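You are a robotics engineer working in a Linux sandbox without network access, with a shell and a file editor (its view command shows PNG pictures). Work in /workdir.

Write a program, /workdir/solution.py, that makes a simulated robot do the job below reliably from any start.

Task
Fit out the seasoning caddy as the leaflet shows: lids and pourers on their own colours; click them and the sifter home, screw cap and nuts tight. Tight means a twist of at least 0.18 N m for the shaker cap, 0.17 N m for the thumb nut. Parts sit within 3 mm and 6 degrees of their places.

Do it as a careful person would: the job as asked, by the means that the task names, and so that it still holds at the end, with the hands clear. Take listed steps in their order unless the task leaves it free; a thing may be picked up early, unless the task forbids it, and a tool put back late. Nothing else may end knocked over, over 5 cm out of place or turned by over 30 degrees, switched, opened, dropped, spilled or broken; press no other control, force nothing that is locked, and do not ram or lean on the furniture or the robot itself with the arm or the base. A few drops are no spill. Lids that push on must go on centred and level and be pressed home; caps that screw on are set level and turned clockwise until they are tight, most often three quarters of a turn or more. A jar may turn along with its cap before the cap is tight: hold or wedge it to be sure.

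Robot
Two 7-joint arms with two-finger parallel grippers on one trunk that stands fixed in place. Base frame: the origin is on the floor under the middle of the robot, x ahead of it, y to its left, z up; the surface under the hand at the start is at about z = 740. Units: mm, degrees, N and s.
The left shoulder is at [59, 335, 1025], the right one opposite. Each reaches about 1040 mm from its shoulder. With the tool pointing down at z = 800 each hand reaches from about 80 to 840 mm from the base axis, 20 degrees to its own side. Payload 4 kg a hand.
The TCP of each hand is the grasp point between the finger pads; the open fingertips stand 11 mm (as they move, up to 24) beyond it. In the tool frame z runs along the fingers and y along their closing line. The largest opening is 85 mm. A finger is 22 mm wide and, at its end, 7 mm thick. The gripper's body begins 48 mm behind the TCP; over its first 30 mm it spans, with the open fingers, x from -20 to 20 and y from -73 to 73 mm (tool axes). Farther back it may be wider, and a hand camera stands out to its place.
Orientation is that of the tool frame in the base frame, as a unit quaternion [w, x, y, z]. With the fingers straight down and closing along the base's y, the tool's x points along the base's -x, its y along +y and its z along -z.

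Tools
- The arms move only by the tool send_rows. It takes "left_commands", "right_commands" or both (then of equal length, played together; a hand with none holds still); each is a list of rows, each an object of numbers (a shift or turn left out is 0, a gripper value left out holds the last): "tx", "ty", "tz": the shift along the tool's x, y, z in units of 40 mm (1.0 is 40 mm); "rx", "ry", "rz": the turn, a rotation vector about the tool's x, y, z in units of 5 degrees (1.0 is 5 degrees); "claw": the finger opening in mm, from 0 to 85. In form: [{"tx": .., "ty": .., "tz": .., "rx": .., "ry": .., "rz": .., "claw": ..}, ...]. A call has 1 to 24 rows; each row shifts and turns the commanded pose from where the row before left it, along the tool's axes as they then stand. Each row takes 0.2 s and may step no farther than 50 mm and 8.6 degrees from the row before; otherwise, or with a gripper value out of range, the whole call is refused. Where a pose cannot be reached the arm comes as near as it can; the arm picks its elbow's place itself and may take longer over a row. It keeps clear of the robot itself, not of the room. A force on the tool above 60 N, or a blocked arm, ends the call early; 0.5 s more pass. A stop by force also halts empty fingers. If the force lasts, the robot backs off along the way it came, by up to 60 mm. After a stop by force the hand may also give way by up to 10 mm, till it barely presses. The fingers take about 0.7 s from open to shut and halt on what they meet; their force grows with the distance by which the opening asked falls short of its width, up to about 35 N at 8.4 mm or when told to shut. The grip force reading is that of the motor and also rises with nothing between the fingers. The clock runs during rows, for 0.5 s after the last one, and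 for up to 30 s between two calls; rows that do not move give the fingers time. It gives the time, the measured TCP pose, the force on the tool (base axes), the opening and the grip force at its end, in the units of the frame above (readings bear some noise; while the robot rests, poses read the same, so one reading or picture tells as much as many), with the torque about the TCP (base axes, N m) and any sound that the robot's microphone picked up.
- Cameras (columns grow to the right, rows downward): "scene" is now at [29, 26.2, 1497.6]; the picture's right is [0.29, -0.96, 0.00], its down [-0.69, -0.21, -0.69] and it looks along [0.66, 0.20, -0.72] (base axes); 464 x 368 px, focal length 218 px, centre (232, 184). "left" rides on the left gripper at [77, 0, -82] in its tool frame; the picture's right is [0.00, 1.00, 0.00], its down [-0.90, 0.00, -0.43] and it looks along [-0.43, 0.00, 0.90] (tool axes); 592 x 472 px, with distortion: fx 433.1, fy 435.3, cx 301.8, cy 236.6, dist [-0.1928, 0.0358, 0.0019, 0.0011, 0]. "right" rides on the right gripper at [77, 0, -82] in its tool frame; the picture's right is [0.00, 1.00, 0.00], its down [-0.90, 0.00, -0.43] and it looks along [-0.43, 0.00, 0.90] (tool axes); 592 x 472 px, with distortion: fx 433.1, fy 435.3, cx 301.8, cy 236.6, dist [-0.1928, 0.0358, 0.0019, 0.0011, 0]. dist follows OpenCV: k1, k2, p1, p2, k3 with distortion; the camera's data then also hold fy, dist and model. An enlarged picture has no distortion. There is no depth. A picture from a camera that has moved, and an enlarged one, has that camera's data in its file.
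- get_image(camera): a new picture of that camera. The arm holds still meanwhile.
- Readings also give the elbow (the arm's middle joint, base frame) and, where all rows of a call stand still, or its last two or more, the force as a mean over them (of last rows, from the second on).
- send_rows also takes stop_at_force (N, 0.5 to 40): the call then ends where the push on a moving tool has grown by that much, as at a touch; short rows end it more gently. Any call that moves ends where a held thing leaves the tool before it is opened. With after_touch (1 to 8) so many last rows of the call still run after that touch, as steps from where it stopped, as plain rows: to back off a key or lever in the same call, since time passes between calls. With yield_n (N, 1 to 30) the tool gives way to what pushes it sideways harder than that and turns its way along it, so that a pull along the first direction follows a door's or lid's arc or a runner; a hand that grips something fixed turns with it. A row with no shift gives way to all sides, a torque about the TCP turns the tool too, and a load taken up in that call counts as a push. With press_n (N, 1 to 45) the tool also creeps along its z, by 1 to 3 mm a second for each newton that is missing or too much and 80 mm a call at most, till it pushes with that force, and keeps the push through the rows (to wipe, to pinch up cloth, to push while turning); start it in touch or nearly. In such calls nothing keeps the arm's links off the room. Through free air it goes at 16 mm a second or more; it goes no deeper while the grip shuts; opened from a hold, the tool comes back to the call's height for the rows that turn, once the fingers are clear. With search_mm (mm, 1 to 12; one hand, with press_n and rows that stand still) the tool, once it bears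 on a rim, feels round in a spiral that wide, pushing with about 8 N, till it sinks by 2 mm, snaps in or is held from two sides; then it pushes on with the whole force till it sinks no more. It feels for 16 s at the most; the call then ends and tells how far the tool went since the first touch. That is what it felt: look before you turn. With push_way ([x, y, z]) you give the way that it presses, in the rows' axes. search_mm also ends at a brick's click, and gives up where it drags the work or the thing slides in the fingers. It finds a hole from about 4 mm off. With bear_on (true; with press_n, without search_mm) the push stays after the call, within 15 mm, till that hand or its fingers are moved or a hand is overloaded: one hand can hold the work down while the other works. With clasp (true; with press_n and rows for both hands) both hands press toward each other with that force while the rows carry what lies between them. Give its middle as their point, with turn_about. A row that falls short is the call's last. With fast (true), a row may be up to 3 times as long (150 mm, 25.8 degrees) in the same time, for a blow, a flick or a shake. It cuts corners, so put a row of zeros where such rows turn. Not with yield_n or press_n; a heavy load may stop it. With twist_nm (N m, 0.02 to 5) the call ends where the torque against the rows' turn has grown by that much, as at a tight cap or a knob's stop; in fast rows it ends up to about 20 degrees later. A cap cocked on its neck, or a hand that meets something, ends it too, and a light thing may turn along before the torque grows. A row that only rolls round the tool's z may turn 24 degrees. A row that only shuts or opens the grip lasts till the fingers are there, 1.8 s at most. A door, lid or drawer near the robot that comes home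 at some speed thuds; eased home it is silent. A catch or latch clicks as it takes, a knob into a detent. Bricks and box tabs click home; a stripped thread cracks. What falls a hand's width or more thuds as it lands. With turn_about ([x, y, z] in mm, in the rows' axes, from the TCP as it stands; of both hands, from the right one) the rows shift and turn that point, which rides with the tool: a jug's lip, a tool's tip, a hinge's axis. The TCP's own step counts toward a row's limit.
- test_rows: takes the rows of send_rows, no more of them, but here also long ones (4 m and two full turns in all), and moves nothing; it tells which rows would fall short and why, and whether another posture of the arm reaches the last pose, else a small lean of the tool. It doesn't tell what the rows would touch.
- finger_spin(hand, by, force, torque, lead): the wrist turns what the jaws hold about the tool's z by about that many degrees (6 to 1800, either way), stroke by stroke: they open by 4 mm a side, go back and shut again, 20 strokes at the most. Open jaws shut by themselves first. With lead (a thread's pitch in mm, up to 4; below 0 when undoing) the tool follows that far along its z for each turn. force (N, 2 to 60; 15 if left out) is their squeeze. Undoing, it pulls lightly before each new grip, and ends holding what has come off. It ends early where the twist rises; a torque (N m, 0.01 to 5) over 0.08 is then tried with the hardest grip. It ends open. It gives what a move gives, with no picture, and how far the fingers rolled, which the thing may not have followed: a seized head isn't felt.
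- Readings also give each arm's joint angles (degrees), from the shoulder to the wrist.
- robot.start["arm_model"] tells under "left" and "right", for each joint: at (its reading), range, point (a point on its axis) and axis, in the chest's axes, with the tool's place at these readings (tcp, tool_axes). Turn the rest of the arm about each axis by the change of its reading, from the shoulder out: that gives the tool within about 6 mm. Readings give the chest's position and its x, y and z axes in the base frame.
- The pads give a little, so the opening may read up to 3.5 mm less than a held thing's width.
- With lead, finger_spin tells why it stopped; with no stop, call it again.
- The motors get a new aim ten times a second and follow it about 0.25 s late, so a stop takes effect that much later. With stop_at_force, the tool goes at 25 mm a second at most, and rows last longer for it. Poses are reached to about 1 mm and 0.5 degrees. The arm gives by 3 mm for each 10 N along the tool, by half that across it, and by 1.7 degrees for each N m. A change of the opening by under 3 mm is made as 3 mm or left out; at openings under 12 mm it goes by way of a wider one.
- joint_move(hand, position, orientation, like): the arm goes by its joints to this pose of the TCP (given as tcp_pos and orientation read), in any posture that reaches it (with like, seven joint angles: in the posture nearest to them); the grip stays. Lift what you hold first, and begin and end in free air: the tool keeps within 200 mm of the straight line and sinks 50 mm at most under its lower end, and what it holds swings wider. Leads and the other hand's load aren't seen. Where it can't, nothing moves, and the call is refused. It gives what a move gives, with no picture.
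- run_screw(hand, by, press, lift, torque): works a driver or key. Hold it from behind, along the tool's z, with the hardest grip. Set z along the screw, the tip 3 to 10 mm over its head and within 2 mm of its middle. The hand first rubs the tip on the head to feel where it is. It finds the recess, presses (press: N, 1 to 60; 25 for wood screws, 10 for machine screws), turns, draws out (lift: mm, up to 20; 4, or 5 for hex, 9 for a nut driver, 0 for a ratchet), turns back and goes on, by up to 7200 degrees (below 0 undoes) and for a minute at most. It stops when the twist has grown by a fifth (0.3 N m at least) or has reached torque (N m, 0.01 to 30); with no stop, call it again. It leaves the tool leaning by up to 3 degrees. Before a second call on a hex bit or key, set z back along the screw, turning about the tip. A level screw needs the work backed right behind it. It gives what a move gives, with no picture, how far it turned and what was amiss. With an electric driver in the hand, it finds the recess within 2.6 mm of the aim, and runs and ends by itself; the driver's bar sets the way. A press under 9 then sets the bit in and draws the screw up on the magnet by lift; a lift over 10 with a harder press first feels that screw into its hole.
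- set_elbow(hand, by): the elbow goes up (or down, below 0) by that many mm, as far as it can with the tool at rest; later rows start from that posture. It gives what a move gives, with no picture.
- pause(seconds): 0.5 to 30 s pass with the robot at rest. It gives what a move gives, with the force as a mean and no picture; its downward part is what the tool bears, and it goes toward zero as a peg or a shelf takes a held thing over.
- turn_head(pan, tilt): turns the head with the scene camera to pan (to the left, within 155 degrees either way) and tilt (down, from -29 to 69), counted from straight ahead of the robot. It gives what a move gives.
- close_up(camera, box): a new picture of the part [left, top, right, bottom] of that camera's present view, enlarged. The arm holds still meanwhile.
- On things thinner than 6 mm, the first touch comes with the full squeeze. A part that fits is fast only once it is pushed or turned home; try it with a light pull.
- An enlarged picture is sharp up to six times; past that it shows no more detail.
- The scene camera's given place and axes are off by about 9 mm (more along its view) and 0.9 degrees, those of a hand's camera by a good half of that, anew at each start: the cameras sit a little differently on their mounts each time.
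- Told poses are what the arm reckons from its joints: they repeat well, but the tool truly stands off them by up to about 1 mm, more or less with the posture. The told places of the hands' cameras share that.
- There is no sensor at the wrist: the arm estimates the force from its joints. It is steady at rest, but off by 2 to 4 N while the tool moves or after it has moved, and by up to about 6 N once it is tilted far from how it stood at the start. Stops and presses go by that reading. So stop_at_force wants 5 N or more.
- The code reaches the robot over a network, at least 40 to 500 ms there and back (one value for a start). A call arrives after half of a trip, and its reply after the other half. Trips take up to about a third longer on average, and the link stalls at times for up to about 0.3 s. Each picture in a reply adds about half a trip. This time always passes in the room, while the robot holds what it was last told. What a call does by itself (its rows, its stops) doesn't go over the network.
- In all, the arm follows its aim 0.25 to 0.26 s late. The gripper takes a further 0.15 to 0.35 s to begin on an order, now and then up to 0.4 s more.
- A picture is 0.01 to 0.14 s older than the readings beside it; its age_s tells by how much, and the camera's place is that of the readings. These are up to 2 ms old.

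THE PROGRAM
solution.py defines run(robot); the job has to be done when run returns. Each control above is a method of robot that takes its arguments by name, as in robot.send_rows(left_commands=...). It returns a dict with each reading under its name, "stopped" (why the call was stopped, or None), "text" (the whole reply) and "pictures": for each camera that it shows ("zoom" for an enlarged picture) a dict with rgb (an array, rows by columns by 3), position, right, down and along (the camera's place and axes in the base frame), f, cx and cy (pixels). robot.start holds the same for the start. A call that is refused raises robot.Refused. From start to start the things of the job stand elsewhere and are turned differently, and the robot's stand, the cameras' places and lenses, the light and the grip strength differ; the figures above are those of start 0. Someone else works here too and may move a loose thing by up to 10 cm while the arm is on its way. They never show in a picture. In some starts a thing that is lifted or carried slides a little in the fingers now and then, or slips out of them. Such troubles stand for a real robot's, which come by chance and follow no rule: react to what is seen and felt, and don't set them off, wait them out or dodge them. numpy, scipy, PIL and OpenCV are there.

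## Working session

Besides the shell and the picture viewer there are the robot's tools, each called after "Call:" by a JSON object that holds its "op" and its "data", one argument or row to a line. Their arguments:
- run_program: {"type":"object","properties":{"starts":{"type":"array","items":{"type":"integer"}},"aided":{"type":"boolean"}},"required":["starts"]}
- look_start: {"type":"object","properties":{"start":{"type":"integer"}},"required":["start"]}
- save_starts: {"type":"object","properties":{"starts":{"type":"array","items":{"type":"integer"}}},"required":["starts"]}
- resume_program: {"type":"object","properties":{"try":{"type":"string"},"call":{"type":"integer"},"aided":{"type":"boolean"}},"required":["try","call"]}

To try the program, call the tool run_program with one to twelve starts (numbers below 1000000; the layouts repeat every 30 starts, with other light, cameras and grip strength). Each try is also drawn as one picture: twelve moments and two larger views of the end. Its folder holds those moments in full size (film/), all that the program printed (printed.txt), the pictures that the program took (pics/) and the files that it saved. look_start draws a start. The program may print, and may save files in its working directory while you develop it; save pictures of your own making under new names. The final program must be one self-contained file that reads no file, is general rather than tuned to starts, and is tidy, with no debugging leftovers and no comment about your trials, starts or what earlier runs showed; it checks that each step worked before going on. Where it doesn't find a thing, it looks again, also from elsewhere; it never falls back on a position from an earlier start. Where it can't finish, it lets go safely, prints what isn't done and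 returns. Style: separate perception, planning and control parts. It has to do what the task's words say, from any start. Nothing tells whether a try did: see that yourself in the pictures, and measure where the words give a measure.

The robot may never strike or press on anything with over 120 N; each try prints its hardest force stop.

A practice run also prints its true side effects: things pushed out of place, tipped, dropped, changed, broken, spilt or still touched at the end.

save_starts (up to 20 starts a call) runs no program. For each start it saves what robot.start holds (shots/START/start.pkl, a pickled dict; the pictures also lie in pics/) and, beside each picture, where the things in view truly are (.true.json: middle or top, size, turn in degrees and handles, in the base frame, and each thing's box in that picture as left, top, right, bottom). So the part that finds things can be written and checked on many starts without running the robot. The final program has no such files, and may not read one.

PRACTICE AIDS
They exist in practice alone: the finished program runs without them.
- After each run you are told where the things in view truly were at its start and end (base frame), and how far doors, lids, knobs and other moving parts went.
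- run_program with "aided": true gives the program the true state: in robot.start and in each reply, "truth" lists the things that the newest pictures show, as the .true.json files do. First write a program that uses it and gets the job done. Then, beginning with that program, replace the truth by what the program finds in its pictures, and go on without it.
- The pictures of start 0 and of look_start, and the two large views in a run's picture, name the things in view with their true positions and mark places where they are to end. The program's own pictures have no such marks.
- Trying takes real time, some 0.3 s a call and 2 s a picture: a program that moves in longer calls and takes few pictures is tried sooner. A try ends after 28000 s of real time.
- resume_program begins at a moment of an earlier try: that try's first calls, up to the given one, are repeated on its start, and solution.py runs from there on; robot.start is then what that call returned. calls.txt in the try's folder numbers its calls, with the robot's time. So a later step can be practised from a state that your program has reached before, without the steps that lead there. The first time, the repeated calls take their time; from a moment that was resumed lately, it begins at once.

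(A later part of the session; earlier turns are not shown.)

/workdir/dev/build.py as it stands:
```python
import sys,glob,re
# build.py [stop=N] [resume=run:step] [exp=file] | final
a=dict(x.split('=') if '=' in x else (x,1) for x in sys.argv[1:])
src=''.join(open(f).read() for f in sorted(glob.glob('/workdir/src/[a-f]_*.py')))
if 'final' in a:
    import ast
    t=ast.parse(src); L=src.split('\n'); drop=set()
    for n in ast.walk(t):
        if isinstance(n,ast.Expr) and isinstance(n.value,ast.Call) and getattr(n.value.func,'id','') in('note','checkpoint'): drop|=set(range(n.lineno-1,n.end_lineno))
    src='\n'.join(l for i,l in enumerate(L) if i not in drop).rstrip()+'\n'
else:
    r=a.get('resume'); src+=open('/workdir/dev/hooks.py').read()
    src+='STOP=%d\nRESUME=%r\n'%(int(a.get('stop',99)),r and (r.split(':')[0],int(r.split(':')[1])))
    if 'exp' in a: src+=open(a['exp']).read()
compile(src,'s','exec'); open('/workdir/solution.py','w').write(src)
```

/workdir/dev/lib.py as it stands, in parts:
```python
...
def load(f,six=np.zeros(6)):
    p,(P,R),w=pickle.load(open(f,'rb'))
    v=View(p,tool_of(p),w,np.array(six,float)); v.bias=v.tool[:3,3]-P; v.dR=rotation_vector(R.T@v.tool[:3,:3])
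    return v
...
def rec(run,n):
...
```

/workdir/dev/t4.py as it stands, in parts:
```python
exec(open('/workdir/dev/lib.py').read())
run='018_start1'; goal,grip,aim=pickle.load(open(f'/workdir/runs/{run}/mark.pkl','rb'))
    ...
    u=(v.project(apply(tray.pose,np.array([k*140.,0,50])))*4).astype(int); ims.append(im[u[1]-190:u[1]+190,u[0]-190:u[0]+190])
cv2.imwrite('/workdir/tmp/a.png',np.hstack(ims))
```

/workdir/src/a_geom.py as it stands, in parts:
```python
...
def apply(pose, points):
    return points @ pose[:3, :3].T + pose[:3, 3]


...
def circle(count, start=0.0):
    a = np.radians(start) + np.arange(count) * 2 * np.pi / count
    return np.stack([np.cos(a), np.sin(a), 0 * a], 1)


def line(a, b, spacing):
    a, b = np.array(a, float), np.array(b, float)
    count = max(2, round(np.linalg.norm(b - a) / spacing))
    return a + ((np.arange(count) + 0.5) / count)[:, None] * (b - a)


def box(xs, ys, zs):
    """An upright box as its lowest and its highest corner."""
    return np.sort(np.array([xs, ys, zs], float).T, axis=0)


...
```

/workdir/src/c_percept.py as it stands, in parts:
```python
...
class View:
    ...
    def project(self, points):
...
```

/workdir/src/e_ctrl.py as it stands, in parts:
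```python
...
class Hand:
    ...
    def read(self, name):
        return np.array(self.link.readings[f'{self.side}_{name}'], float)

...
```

Call:
{"op": "run_program", "data": {
  "starts": [9,10,11],
  "aided": true
}}

```text
start 9: the program ran to its end; ended at 230 s after 117 calls; force stops 0; side effects: none; picture: runs/026_start9/film.png
truly, at the start (base frame, mm): caddy tray middle [596.0, 191.0, 764.0], turned -105.0 degrees; long divider middle [719.0, 434.0, 767.0], turned -11.0 degrees; short divider middle [727.0, 476.0, 767.0], turned -11.0 degrees; short divider middle [735.0, 517.0, 767.0], turned -11.0 degrees; salt pot middle [746.0, -245.0, 772.0], turned -81.0 degrees; sugar pot middle [694.0, -46.0, 772.0], turned -96.0 degrees; pepper pot middle [726.0, -140.0, 772.0], turned -76.0 degrees; soy cruet middle [836.0, -114.0, 785.0], turned -98.0 degrees; vinegar cruet middle [781.0, -17.0, 785.0], turned -96.0 degrees; chilli shaker middle [829.0, -207.0, 780.0], turned -89.0 degrees; carrying handle middle [785.0, 207.0, 801.0], turned -85.0 degrees; pot lid middle [612.0, -133.0, 753.0], turned -82.0 degrees; pot lid middle [646.0, -223.0, 753.0], turned -74.0 degrees; pot lid middle [588.0, -36.0, 753.0], turned -89.0 degrees; pourer middle [455.0, -20.0, 755.0], turned -95.0 degrees; pourer middle [484.0, -127.0, 755.0], turned -113.0 degrees
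truly, at the end (base frame, mm): caddy tray middle [596.0, 191.0, 764.0], turned -105.0 degrees; long divider middle [616.0, 251.0, 777.0], turned -30.0 degrees; short divider middle [727.0, 475.0, 767.0], turned -11.0 degrees; short divider middle [735.0, 517.0, 767.0], turned -11.0 degrees; salt pot middle [746.0, -245.0, 772.0], turned -81.0 degrees; sugar pot middle [694.0, -46.0, 772.0], turned -96.0 degrees; pepper pot middle [713.0, -137.0, 772.0], turned -71.0 degrees; soy cruet middle [837.0, -113.0, 785.0], turned -97.0 degrees; vinegar cruet middle [781.0, -17.0, 785.0], turned -96.0 degrees; chilli shaker middle [892.0, -180.0, 767.0], turned -106.0 degrees; carrying handle middle [761.0, 188.0, 801.0], turned -91.0 degrees; pot lid middle [612.0, -133.0, 753.0], turned -82.0 degrees; pot lid middle [646.0, -223.0, 753.0], turned -74.0 degrees; pot lid middle [588.0, -36.0, 753.0], turned -89.0 degrees; pourer middle [489.0, 22.0, 755.0], turned -68.0 degrees; pourer middle [484.0, -127.0, 755.0], turned -113.0 degrees

start 10: the program ran to its end; ended at 289 s after 136 calls; force stops 0; side effects: none; picture: runs/026_start10/film.png
truly, at the start (base frame, mm): caddy tray middle [589.0, 203.0, 764.0], turned -76.0 degrees; long divider middle [595.0, 443.0, 767.0], turned 19.0 degrees; short divider middle [581.0, 482.0, 767.0], turned 19.0 degrees; short divider middle [568.0, 522.0, 767.0], turned 19.0 degrees; salt pot middle [709.0, -254.0, 772.0], turned -97.0 degrees; sugar pot middle [669.0, -31.0, 772.0], turned -83.0 degrees; pepper pot middle [748.0, -149.0, 772.0], turned -80.0 degrees; soy cruet middle [860.0, -47.0, 785.0], turned -121.0 degrees; vinegar cruet middle [764.0, -34.0, 785.0], turned -94.0 degrees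; chilli shaker middle [784.0, -237.0, 780.0], turned -88.0 degrees; carrying handle middle [791.0, 182.0, 801.0], turned -87.0 degrees; pot lid middle [580.0, -123.0, 753.0], turned -82.0 degrees; pot lid middle [601.0, -236.0, 753.0], turned -70.0 degrees; pot lid middle [585.0, -37.0, 753.0], turned -99.0 degrees; pourer middle [482.0, -16.0, 755.0], turned -104.0 degrees; pourer middle [507.0, -64.0, 755.0], turned -67.0 degrees
truly, at the end (base frame, mm): caddy tray middle [589.0, 203.0, 764.0], turned -76.0 degrees; long divider middle [622.0, 246.0, 771.0], turned 40.0 degrees; short divider middle [581.0, 483.0, 767.0], turned 19.0 degrees; short divider middle [560.0, 614.0, 754.0], turned 27.0 degrees; salt pot middle [703.0, -257.0, 772.0], turned -107.0 degrees; sugar pot middle [669.0, -31.0, 772.0], turned -83.0 degrees; pepper pot middle [748.0, -149.0, 772.0], turned -80.0 degrees; soy cruet middle [860.0, -47.0, 785.0], turned -121.0 degrees; vinegar cruet middle [764.0, -34.0, 785.0], turned -94.0 degrees; chilli shaker middle [873.0, -196.0, 767.0], turned -66.0 degrees; carrying handle middle [751.0, 187.0, 801.0], turned -85.0 degrees; pot lid middle [580.0, -123.0, 753.0], turned -82.0 degrees; pot lid middle [601.0, -236.0, 753.0], turned -70.0 degrees; pot lid middle [585.0, -37.0, 753.0], turned -99.0 degrees; pourer middle [525.0, 6.0, 753.0], turned -138.0 degrees; pourer middle [507.0, -64.0, 755.0], turned -67.0 degrees

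start 11: the program ran to its end; ended at 287 s after 136 calls; force stops 0; side effects: none; picture: runs/026_start11/film.png
truly, at the start (base frame, mm): caddy tray middle [598.0, 215.0, 764.0], turned -101.0 degrees; long divider middle [631.0, 448.0, 767.0], turned 8.0 degrees; short divider middle [624.0, 489.0, 767.0], turned 8.0 degrees; short divider middle [618.0, 531.0, 767.0], turned 8.0 degrees; salt pot middle [679.0, -249.0, 772.0], turned -87.0 degrees; sugar pot middle [676.0, -31.0, 772.0], turned -80.0 degrees; pepper pot middle [668.0, -118.0, 772.0], turned -91.0 degrees; soy cruet middle [792.0, -114.0, 785.0], turned -99.0 degrees; vinegar cruet middle [755.0, -37.0, 785.0], turned -83.0 degrees; chilli shaker middle [770.0, -237.0, 780.0], turned -121.0 degrees; carrying handle middle [750.0, 249.0, 801.0], turned -88.0 degrees; pot lid middle [591.0, -133.0, 753.0], turned -88.0 degrees; pot lid middle [599.0, -227.0, 753.0], turned -99.0 degrees; pot lid middle [585.0, -32.0, 753.0], turned -74.0 degrees; pourer middle [489.0, -33.0, 755.0], turned -73.0 degrees; pourer middle [472.0, -131.0, 755.0], turned -64.0 degrees
truly, at the end (base frame, mm): caddy tray middle [598.0, 215.0, 764.0], turned -101.0 degrees; long divider middle [604.0, 331.0, 777.0], turned 14.0 degrees; short divider middle [624.0, 489.0, 767.0], turned 8.0 degrees; short divider middle [645.0, 668.0, 743.0], turned 3.0 degrees; salt pot middle [676.0, -253.0, 772.0], turned -83.0 degrees; sugar pot middle [676.0, -31.0, 772.0], turned -80.0 degrees; pepper pot middle [668.0, -118.0, 772.0], turned -91.0 degrees; soy cruet middle [792.0, -114.0, 785.0], turned -99.0 degrees; vinegar cruet middle [755.0, -37.0, 785.0], turned -83.0 degrees; chilli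 shaker middle [694.0, -174.0, 767.0], turned -70.0 degrees; carrying handle middle [790.0, 257.0, 752.0], turned -105.0 degrees; pot lid middle [591.0, -133.0, 753.0], turned -88.0 degrees; pot lid middle [599.0, -227.0, 753.0], turned -99.0 degrees; pot lid middle [585.0, -32.0, 753.0], turned -74.0 degrees; pourer middle [446.0, 69.0, 755.0], turned -110.0 degrees; pourer middle [472.0, -131.0, 755.0], turned -64.0 degrees
```

```bash
cd /workdir; python3 dev/build.py resume=023_start7:6 exp=dev/x7.py
```

```text
(no output)
```

Call:
{"op": "resume_program", "data": {
  "try": "023_start7",
  "call": 169,
  "aided": true
}}

```text
start 7: the program ran to its end; ended at 632 s after 223 calls; force stops 0; side effects: none; picture: runs/027_start7/film.png
truly, at the start (base frame, mm): caddy tray middle [616.0, 196.0, 764.0], turned -95.0 degrees; long divider middle [584.0, 431.0, 767.0], turned -15.0 degrees; short divider middle [594.0, 472.0, 767.0], turned -15.0 degrees; short divider middle [605.0, 513.0, 767.0], turned -15.0 degrees; salt pot middle [674.0, -202.0, 772.0], turned -92.0 degrees; sugar pot middle [675.0, -45.0, 772.0], turned -97.0 degrees; pepper pot middle [680.0, -123.0, 772.0], turned -90.0 degrees; soy cruet middle [768.0, -106.0, 785.0], turned -91.0 degrees; vinegar cruet middle [771.0, -22.0, 785.0], turned -75.0 degrees; chilli shaker middle [784.0, -247.0, 780.0], turned -113.0 degrees; carrying handle middle [779.0, 235.0, 801.0], turned -92.0 degrees; pot lid middle [597.0, -111.0, 753.0], turned -88.0 degrees; pot lid middle [577.0, -227.0, 753.0], turned -73.0 degrees; pot lid middle [588.0, -30.0, 753.0], turned -76.0 degrees; pourer middle [449.0, 88.0, 755.0], turned -75.0 degrees; pourer middle [469.0, -20.0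, 755.0], turned -69.0 degrees
truly, at the end (base frame, mm): caddy tray middle [611.0, 199.0, 764.0], turned -95.0 degrees; long divider middle [612.0, 199.0, 767.0], turned -95.0 degrees; short divider middle [615.0, 235.0, 767.0], turned -5.0 degrees; short divider middle [609.0, 163.0, 767.0], turned -4.0 degrees; salt pot middle [674.0, -202.0, 772.0], turned -92.0 degrees; sugar pot middle [566.0, 199.0, 806.0], turned -118.0 degrees; pepper pot middle [680.0, -123.0, 772.0], turned -90.0 degrees; soy cruet middle [659.0, 270.0, 791.0], turned -68.0 degrees; vinegar cruet middle [654.0, 191.0, 791.0], turned -49.0 degrees; chilli shaker middle [643.0, 124.0, 786.0], turned -94.0 degrees; carrying handle middle [779.0, 235.0, 801.0], turned -92.0 degrees; pot lid middle [472.0, -30.0, 753.0], turned -153.0 degrees; pot lid middle [592.0, -63.0, 755.0], turned -67.0 degrees; pourer middle [601.0, 274.0, 759.0], turned -177.0 degrees; pourer middle [588.0, 111.0, 758.0], turned -27.0 degrees; shaker cap middle [567.0, 567.0, 759.0], turned -81.0 degrees
```

```bash
cd /workdir; grep -hE "DROP|skip|Trace" runs/026_start*/log.txt runs/027_start7/log.txt | sed "s/'size'[^]]*\], //; s/^\[[0-9]* //; s/[0-9]*s\] DROP//; s/\[[0-9. -]*\] {/{/; s/, 'foot.*//" | cut -c1-110; cat > dev/dr.py <<'E'
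exec(open('/workdir/dev/lib.py').read())
ims=[]
for run in sys.argv[1:]:
    for i,n,x in pickle.load(open(f'/workdir/runs/{run}/drops.pkl','rb')):
        im=rec(run,n+1).rgb[40:360,120:480,::-1].copy(); cv2.putText(im,f'{run[-2:]}:{n}',(4,20),0,0.7,(0,0,255),2); ims.append(cv2.resize(im,(270,240)))
while len(ims)%6: ims.append(ims[0]*0)
cv2.imwrite('/workdir/tmp/a.png',np.vstack([np.hstack(ims[i:i+6]) for i in range(0,len(ims),6)]))
E
python3 dev/dr.py 026_start9 026_start10 026_start11 027_start7
```

```text
p18  long divider {'centre': [622.0, 246.0, 771.0], 'yaw': 40.0, 'tilt': 85
p24  handle {'centre': [751.0, 187.0, 801.0], 'yaw': -85.0, 'tilt': 0
p30  short divider {'centre': [560.0, 614.0, 754.0], 'yaw': 27.0, 'tilt': 87
p36  shaker {'centre': [873.0, -196.0, 767.0], 'yaw': -66.0, 'tilt': 90
p42  black pourer {'centre': [525.0, 6.0, 753.0], 'yaw': -138.0, 'tilt': 90
p18  long divider {'centre': [632.0, 328.0, 777.0], 'yaw': 27.0, 'tilt': 90
p24  handle {'centre': [790.0, 257.0, 752.0], 'yaw': -105.0, 'tilt': 92
p30  short divider {'centre': [645.0, 668.0, 743.0], 'yaw': 3.0, 'tilt': 90
p36  shaker {'centre': [694.0, -174.0, 767.0], 'yaw': -70.0, 'tilt': 90
p42  black pourer {'centre': [446.0, 69.0, 755.0], 'yaw': -110.0, 'tilt': 54
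p18  long divider {'centre': [616.0, 251.0, 777.0], 'yaw': -30.0, 'tilt': 90
p24  handle {'centre': [761.0, 188.0, 801.0], 'yaw': -91.0, 'tilt': 0
p27 148s] skip short divider there is no way to grip the short divider
p30  shaker {'centre': [892.0, -180.0, 767.0], 'yaw': -106.0, 'tilt': 90
p36  black pourer {'centre': [489.0, 22.0, 755.0], 'yaw': -68.0, 'tilt': 0
p50  black pourer {'centre': [601.0, 274.0, 759.0], 'yaw': -177.0, 'tilt': 90
p60  green pourer {'centre': [588.0, 111.0, 758.0], 'yaw': -27.0, 'tilt': 129
p66  sifter [606.79 191.2  875.  ] None
p72  thumb nut [631.36 185.46 875.  ] None
p78  cap [600.97 578.43 850.  ] None
p84  blue lid {'centre': [472.0, -30.0, 753.0], 'yaw': -153.0, 'tilt': 0
p90  pink lid {'centre': [584.0, 209.0, 767.0], 'yaw': -83.0, 'tilt': 24
p96  yellow lid {'centre': [592.0, -63.0, 755.0], 'yaw': -67.0, 'tilt': 141
p103  pink pot {'centre': [566.0, 199.0, 806.0], 'yaw': -118.0, 'tilt': 70
p109  thumb nut [730.67 445.88 850.  ] None
```

View /workdir/tmp/a.png

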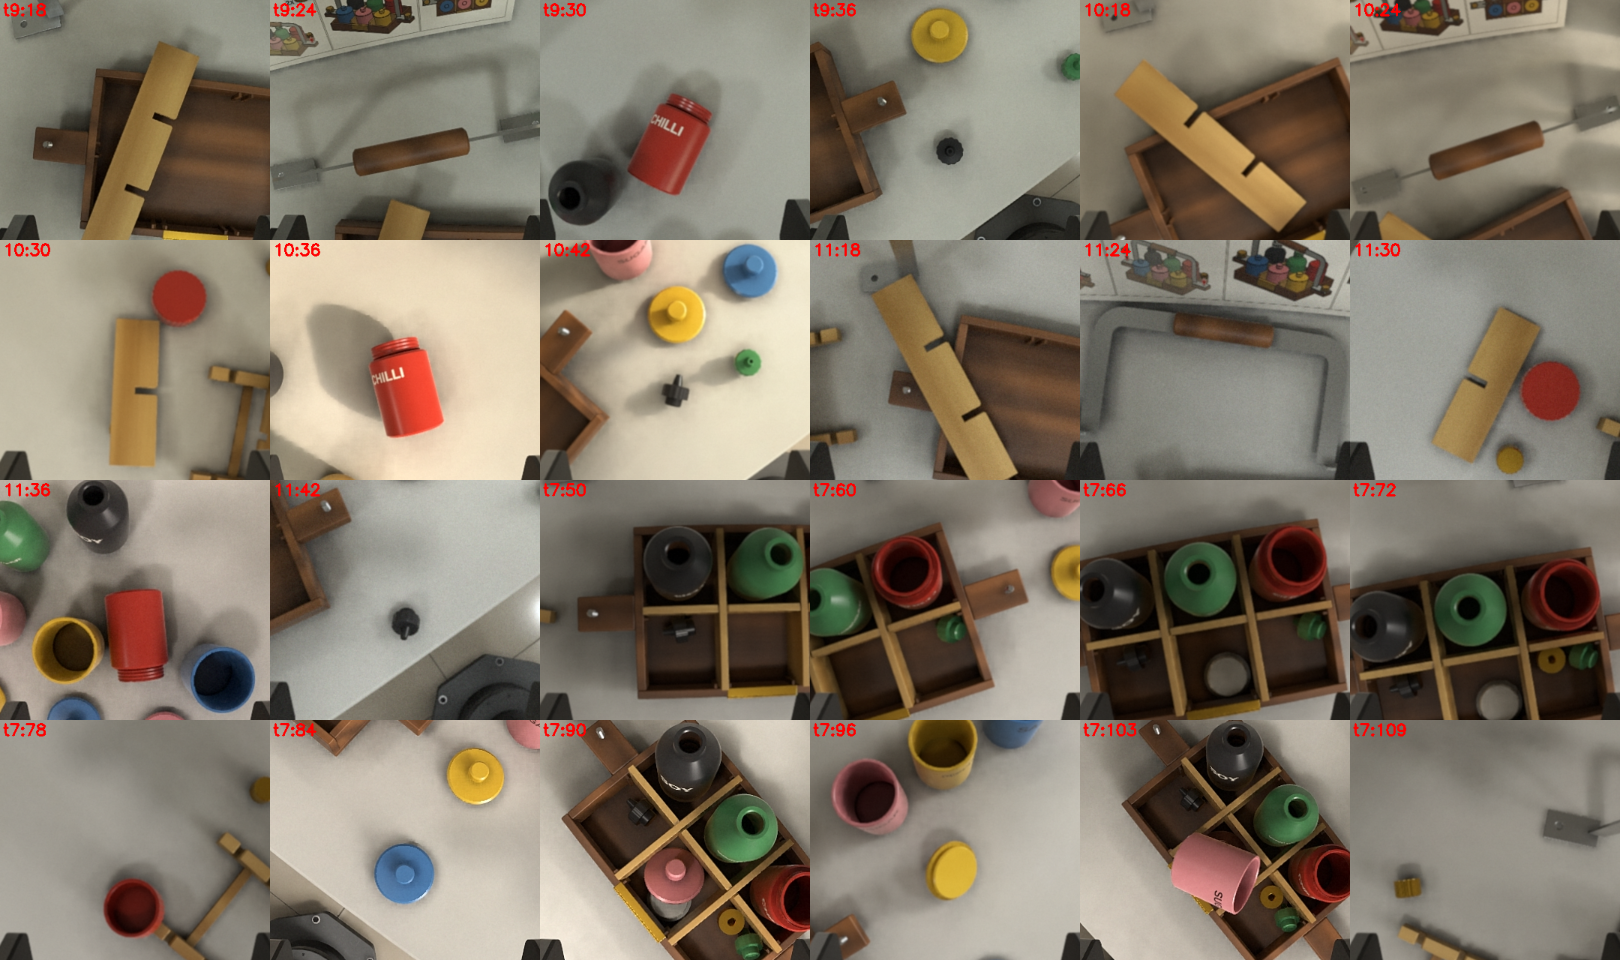

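```bash
cd /workdir; cat > dev/m5.py <<'E'
exec(open('/workdir/dev/lib.py').read())
ims=[]
def bx(c):
    e=[]
    for i in range(3):
        for a,b in itertools.product((0,1),repeat=2):
            p=c[0].copy();q=c[1].copy();j,k=[(1,2),(0,2),(0,1)][i]
            p[j]=q[j]=c[a][j];p[k]=q[k]=c[b][k]; e.append(line(p,q,3))
    return np.vstack(e)
B=[box((39*s,51*s),(-60,60),(0,20)) for s in(1,-1)]+[box((-39,39),(16*s,26*s),(0,6)) for s in (1,-1)]
for run,n in (('023_start5',26),('023_start5',25),('025_start2',93),('023_start5',22)):
    v=rec(run,n); rack=pickle.load(open(f'runs/{run.replace("025","023")}/cp0.pkl','rb'))['poses'][-1]
    im=cv2.resize(v.rgb[...,::-1],None,fx=2,fy=2,interpolation=cv2.INTER_CUBIC)
    for b in B:
        for u in v.project(apply(rack,bx(b))): cv2.circle(im,tuple(np.round((u*2+.5)*16).astype(int)),10,(255,255,0),-1,cv2.LINE_AA,4)
    c=np.clip(v.project(rack[:3,3])*2-(300,250),0,(1184-600,944-500)).astype(int); ims.append(im[c[1]:c[1]+500,c[0]:c[0]+600])
cv2.imwrite('tmp/a.png',np.vstack([np.hstack(ims[:2]),np.hstack(ims[2:])]))
E
python3 dev/m5.py
```

```text
(no output)
```

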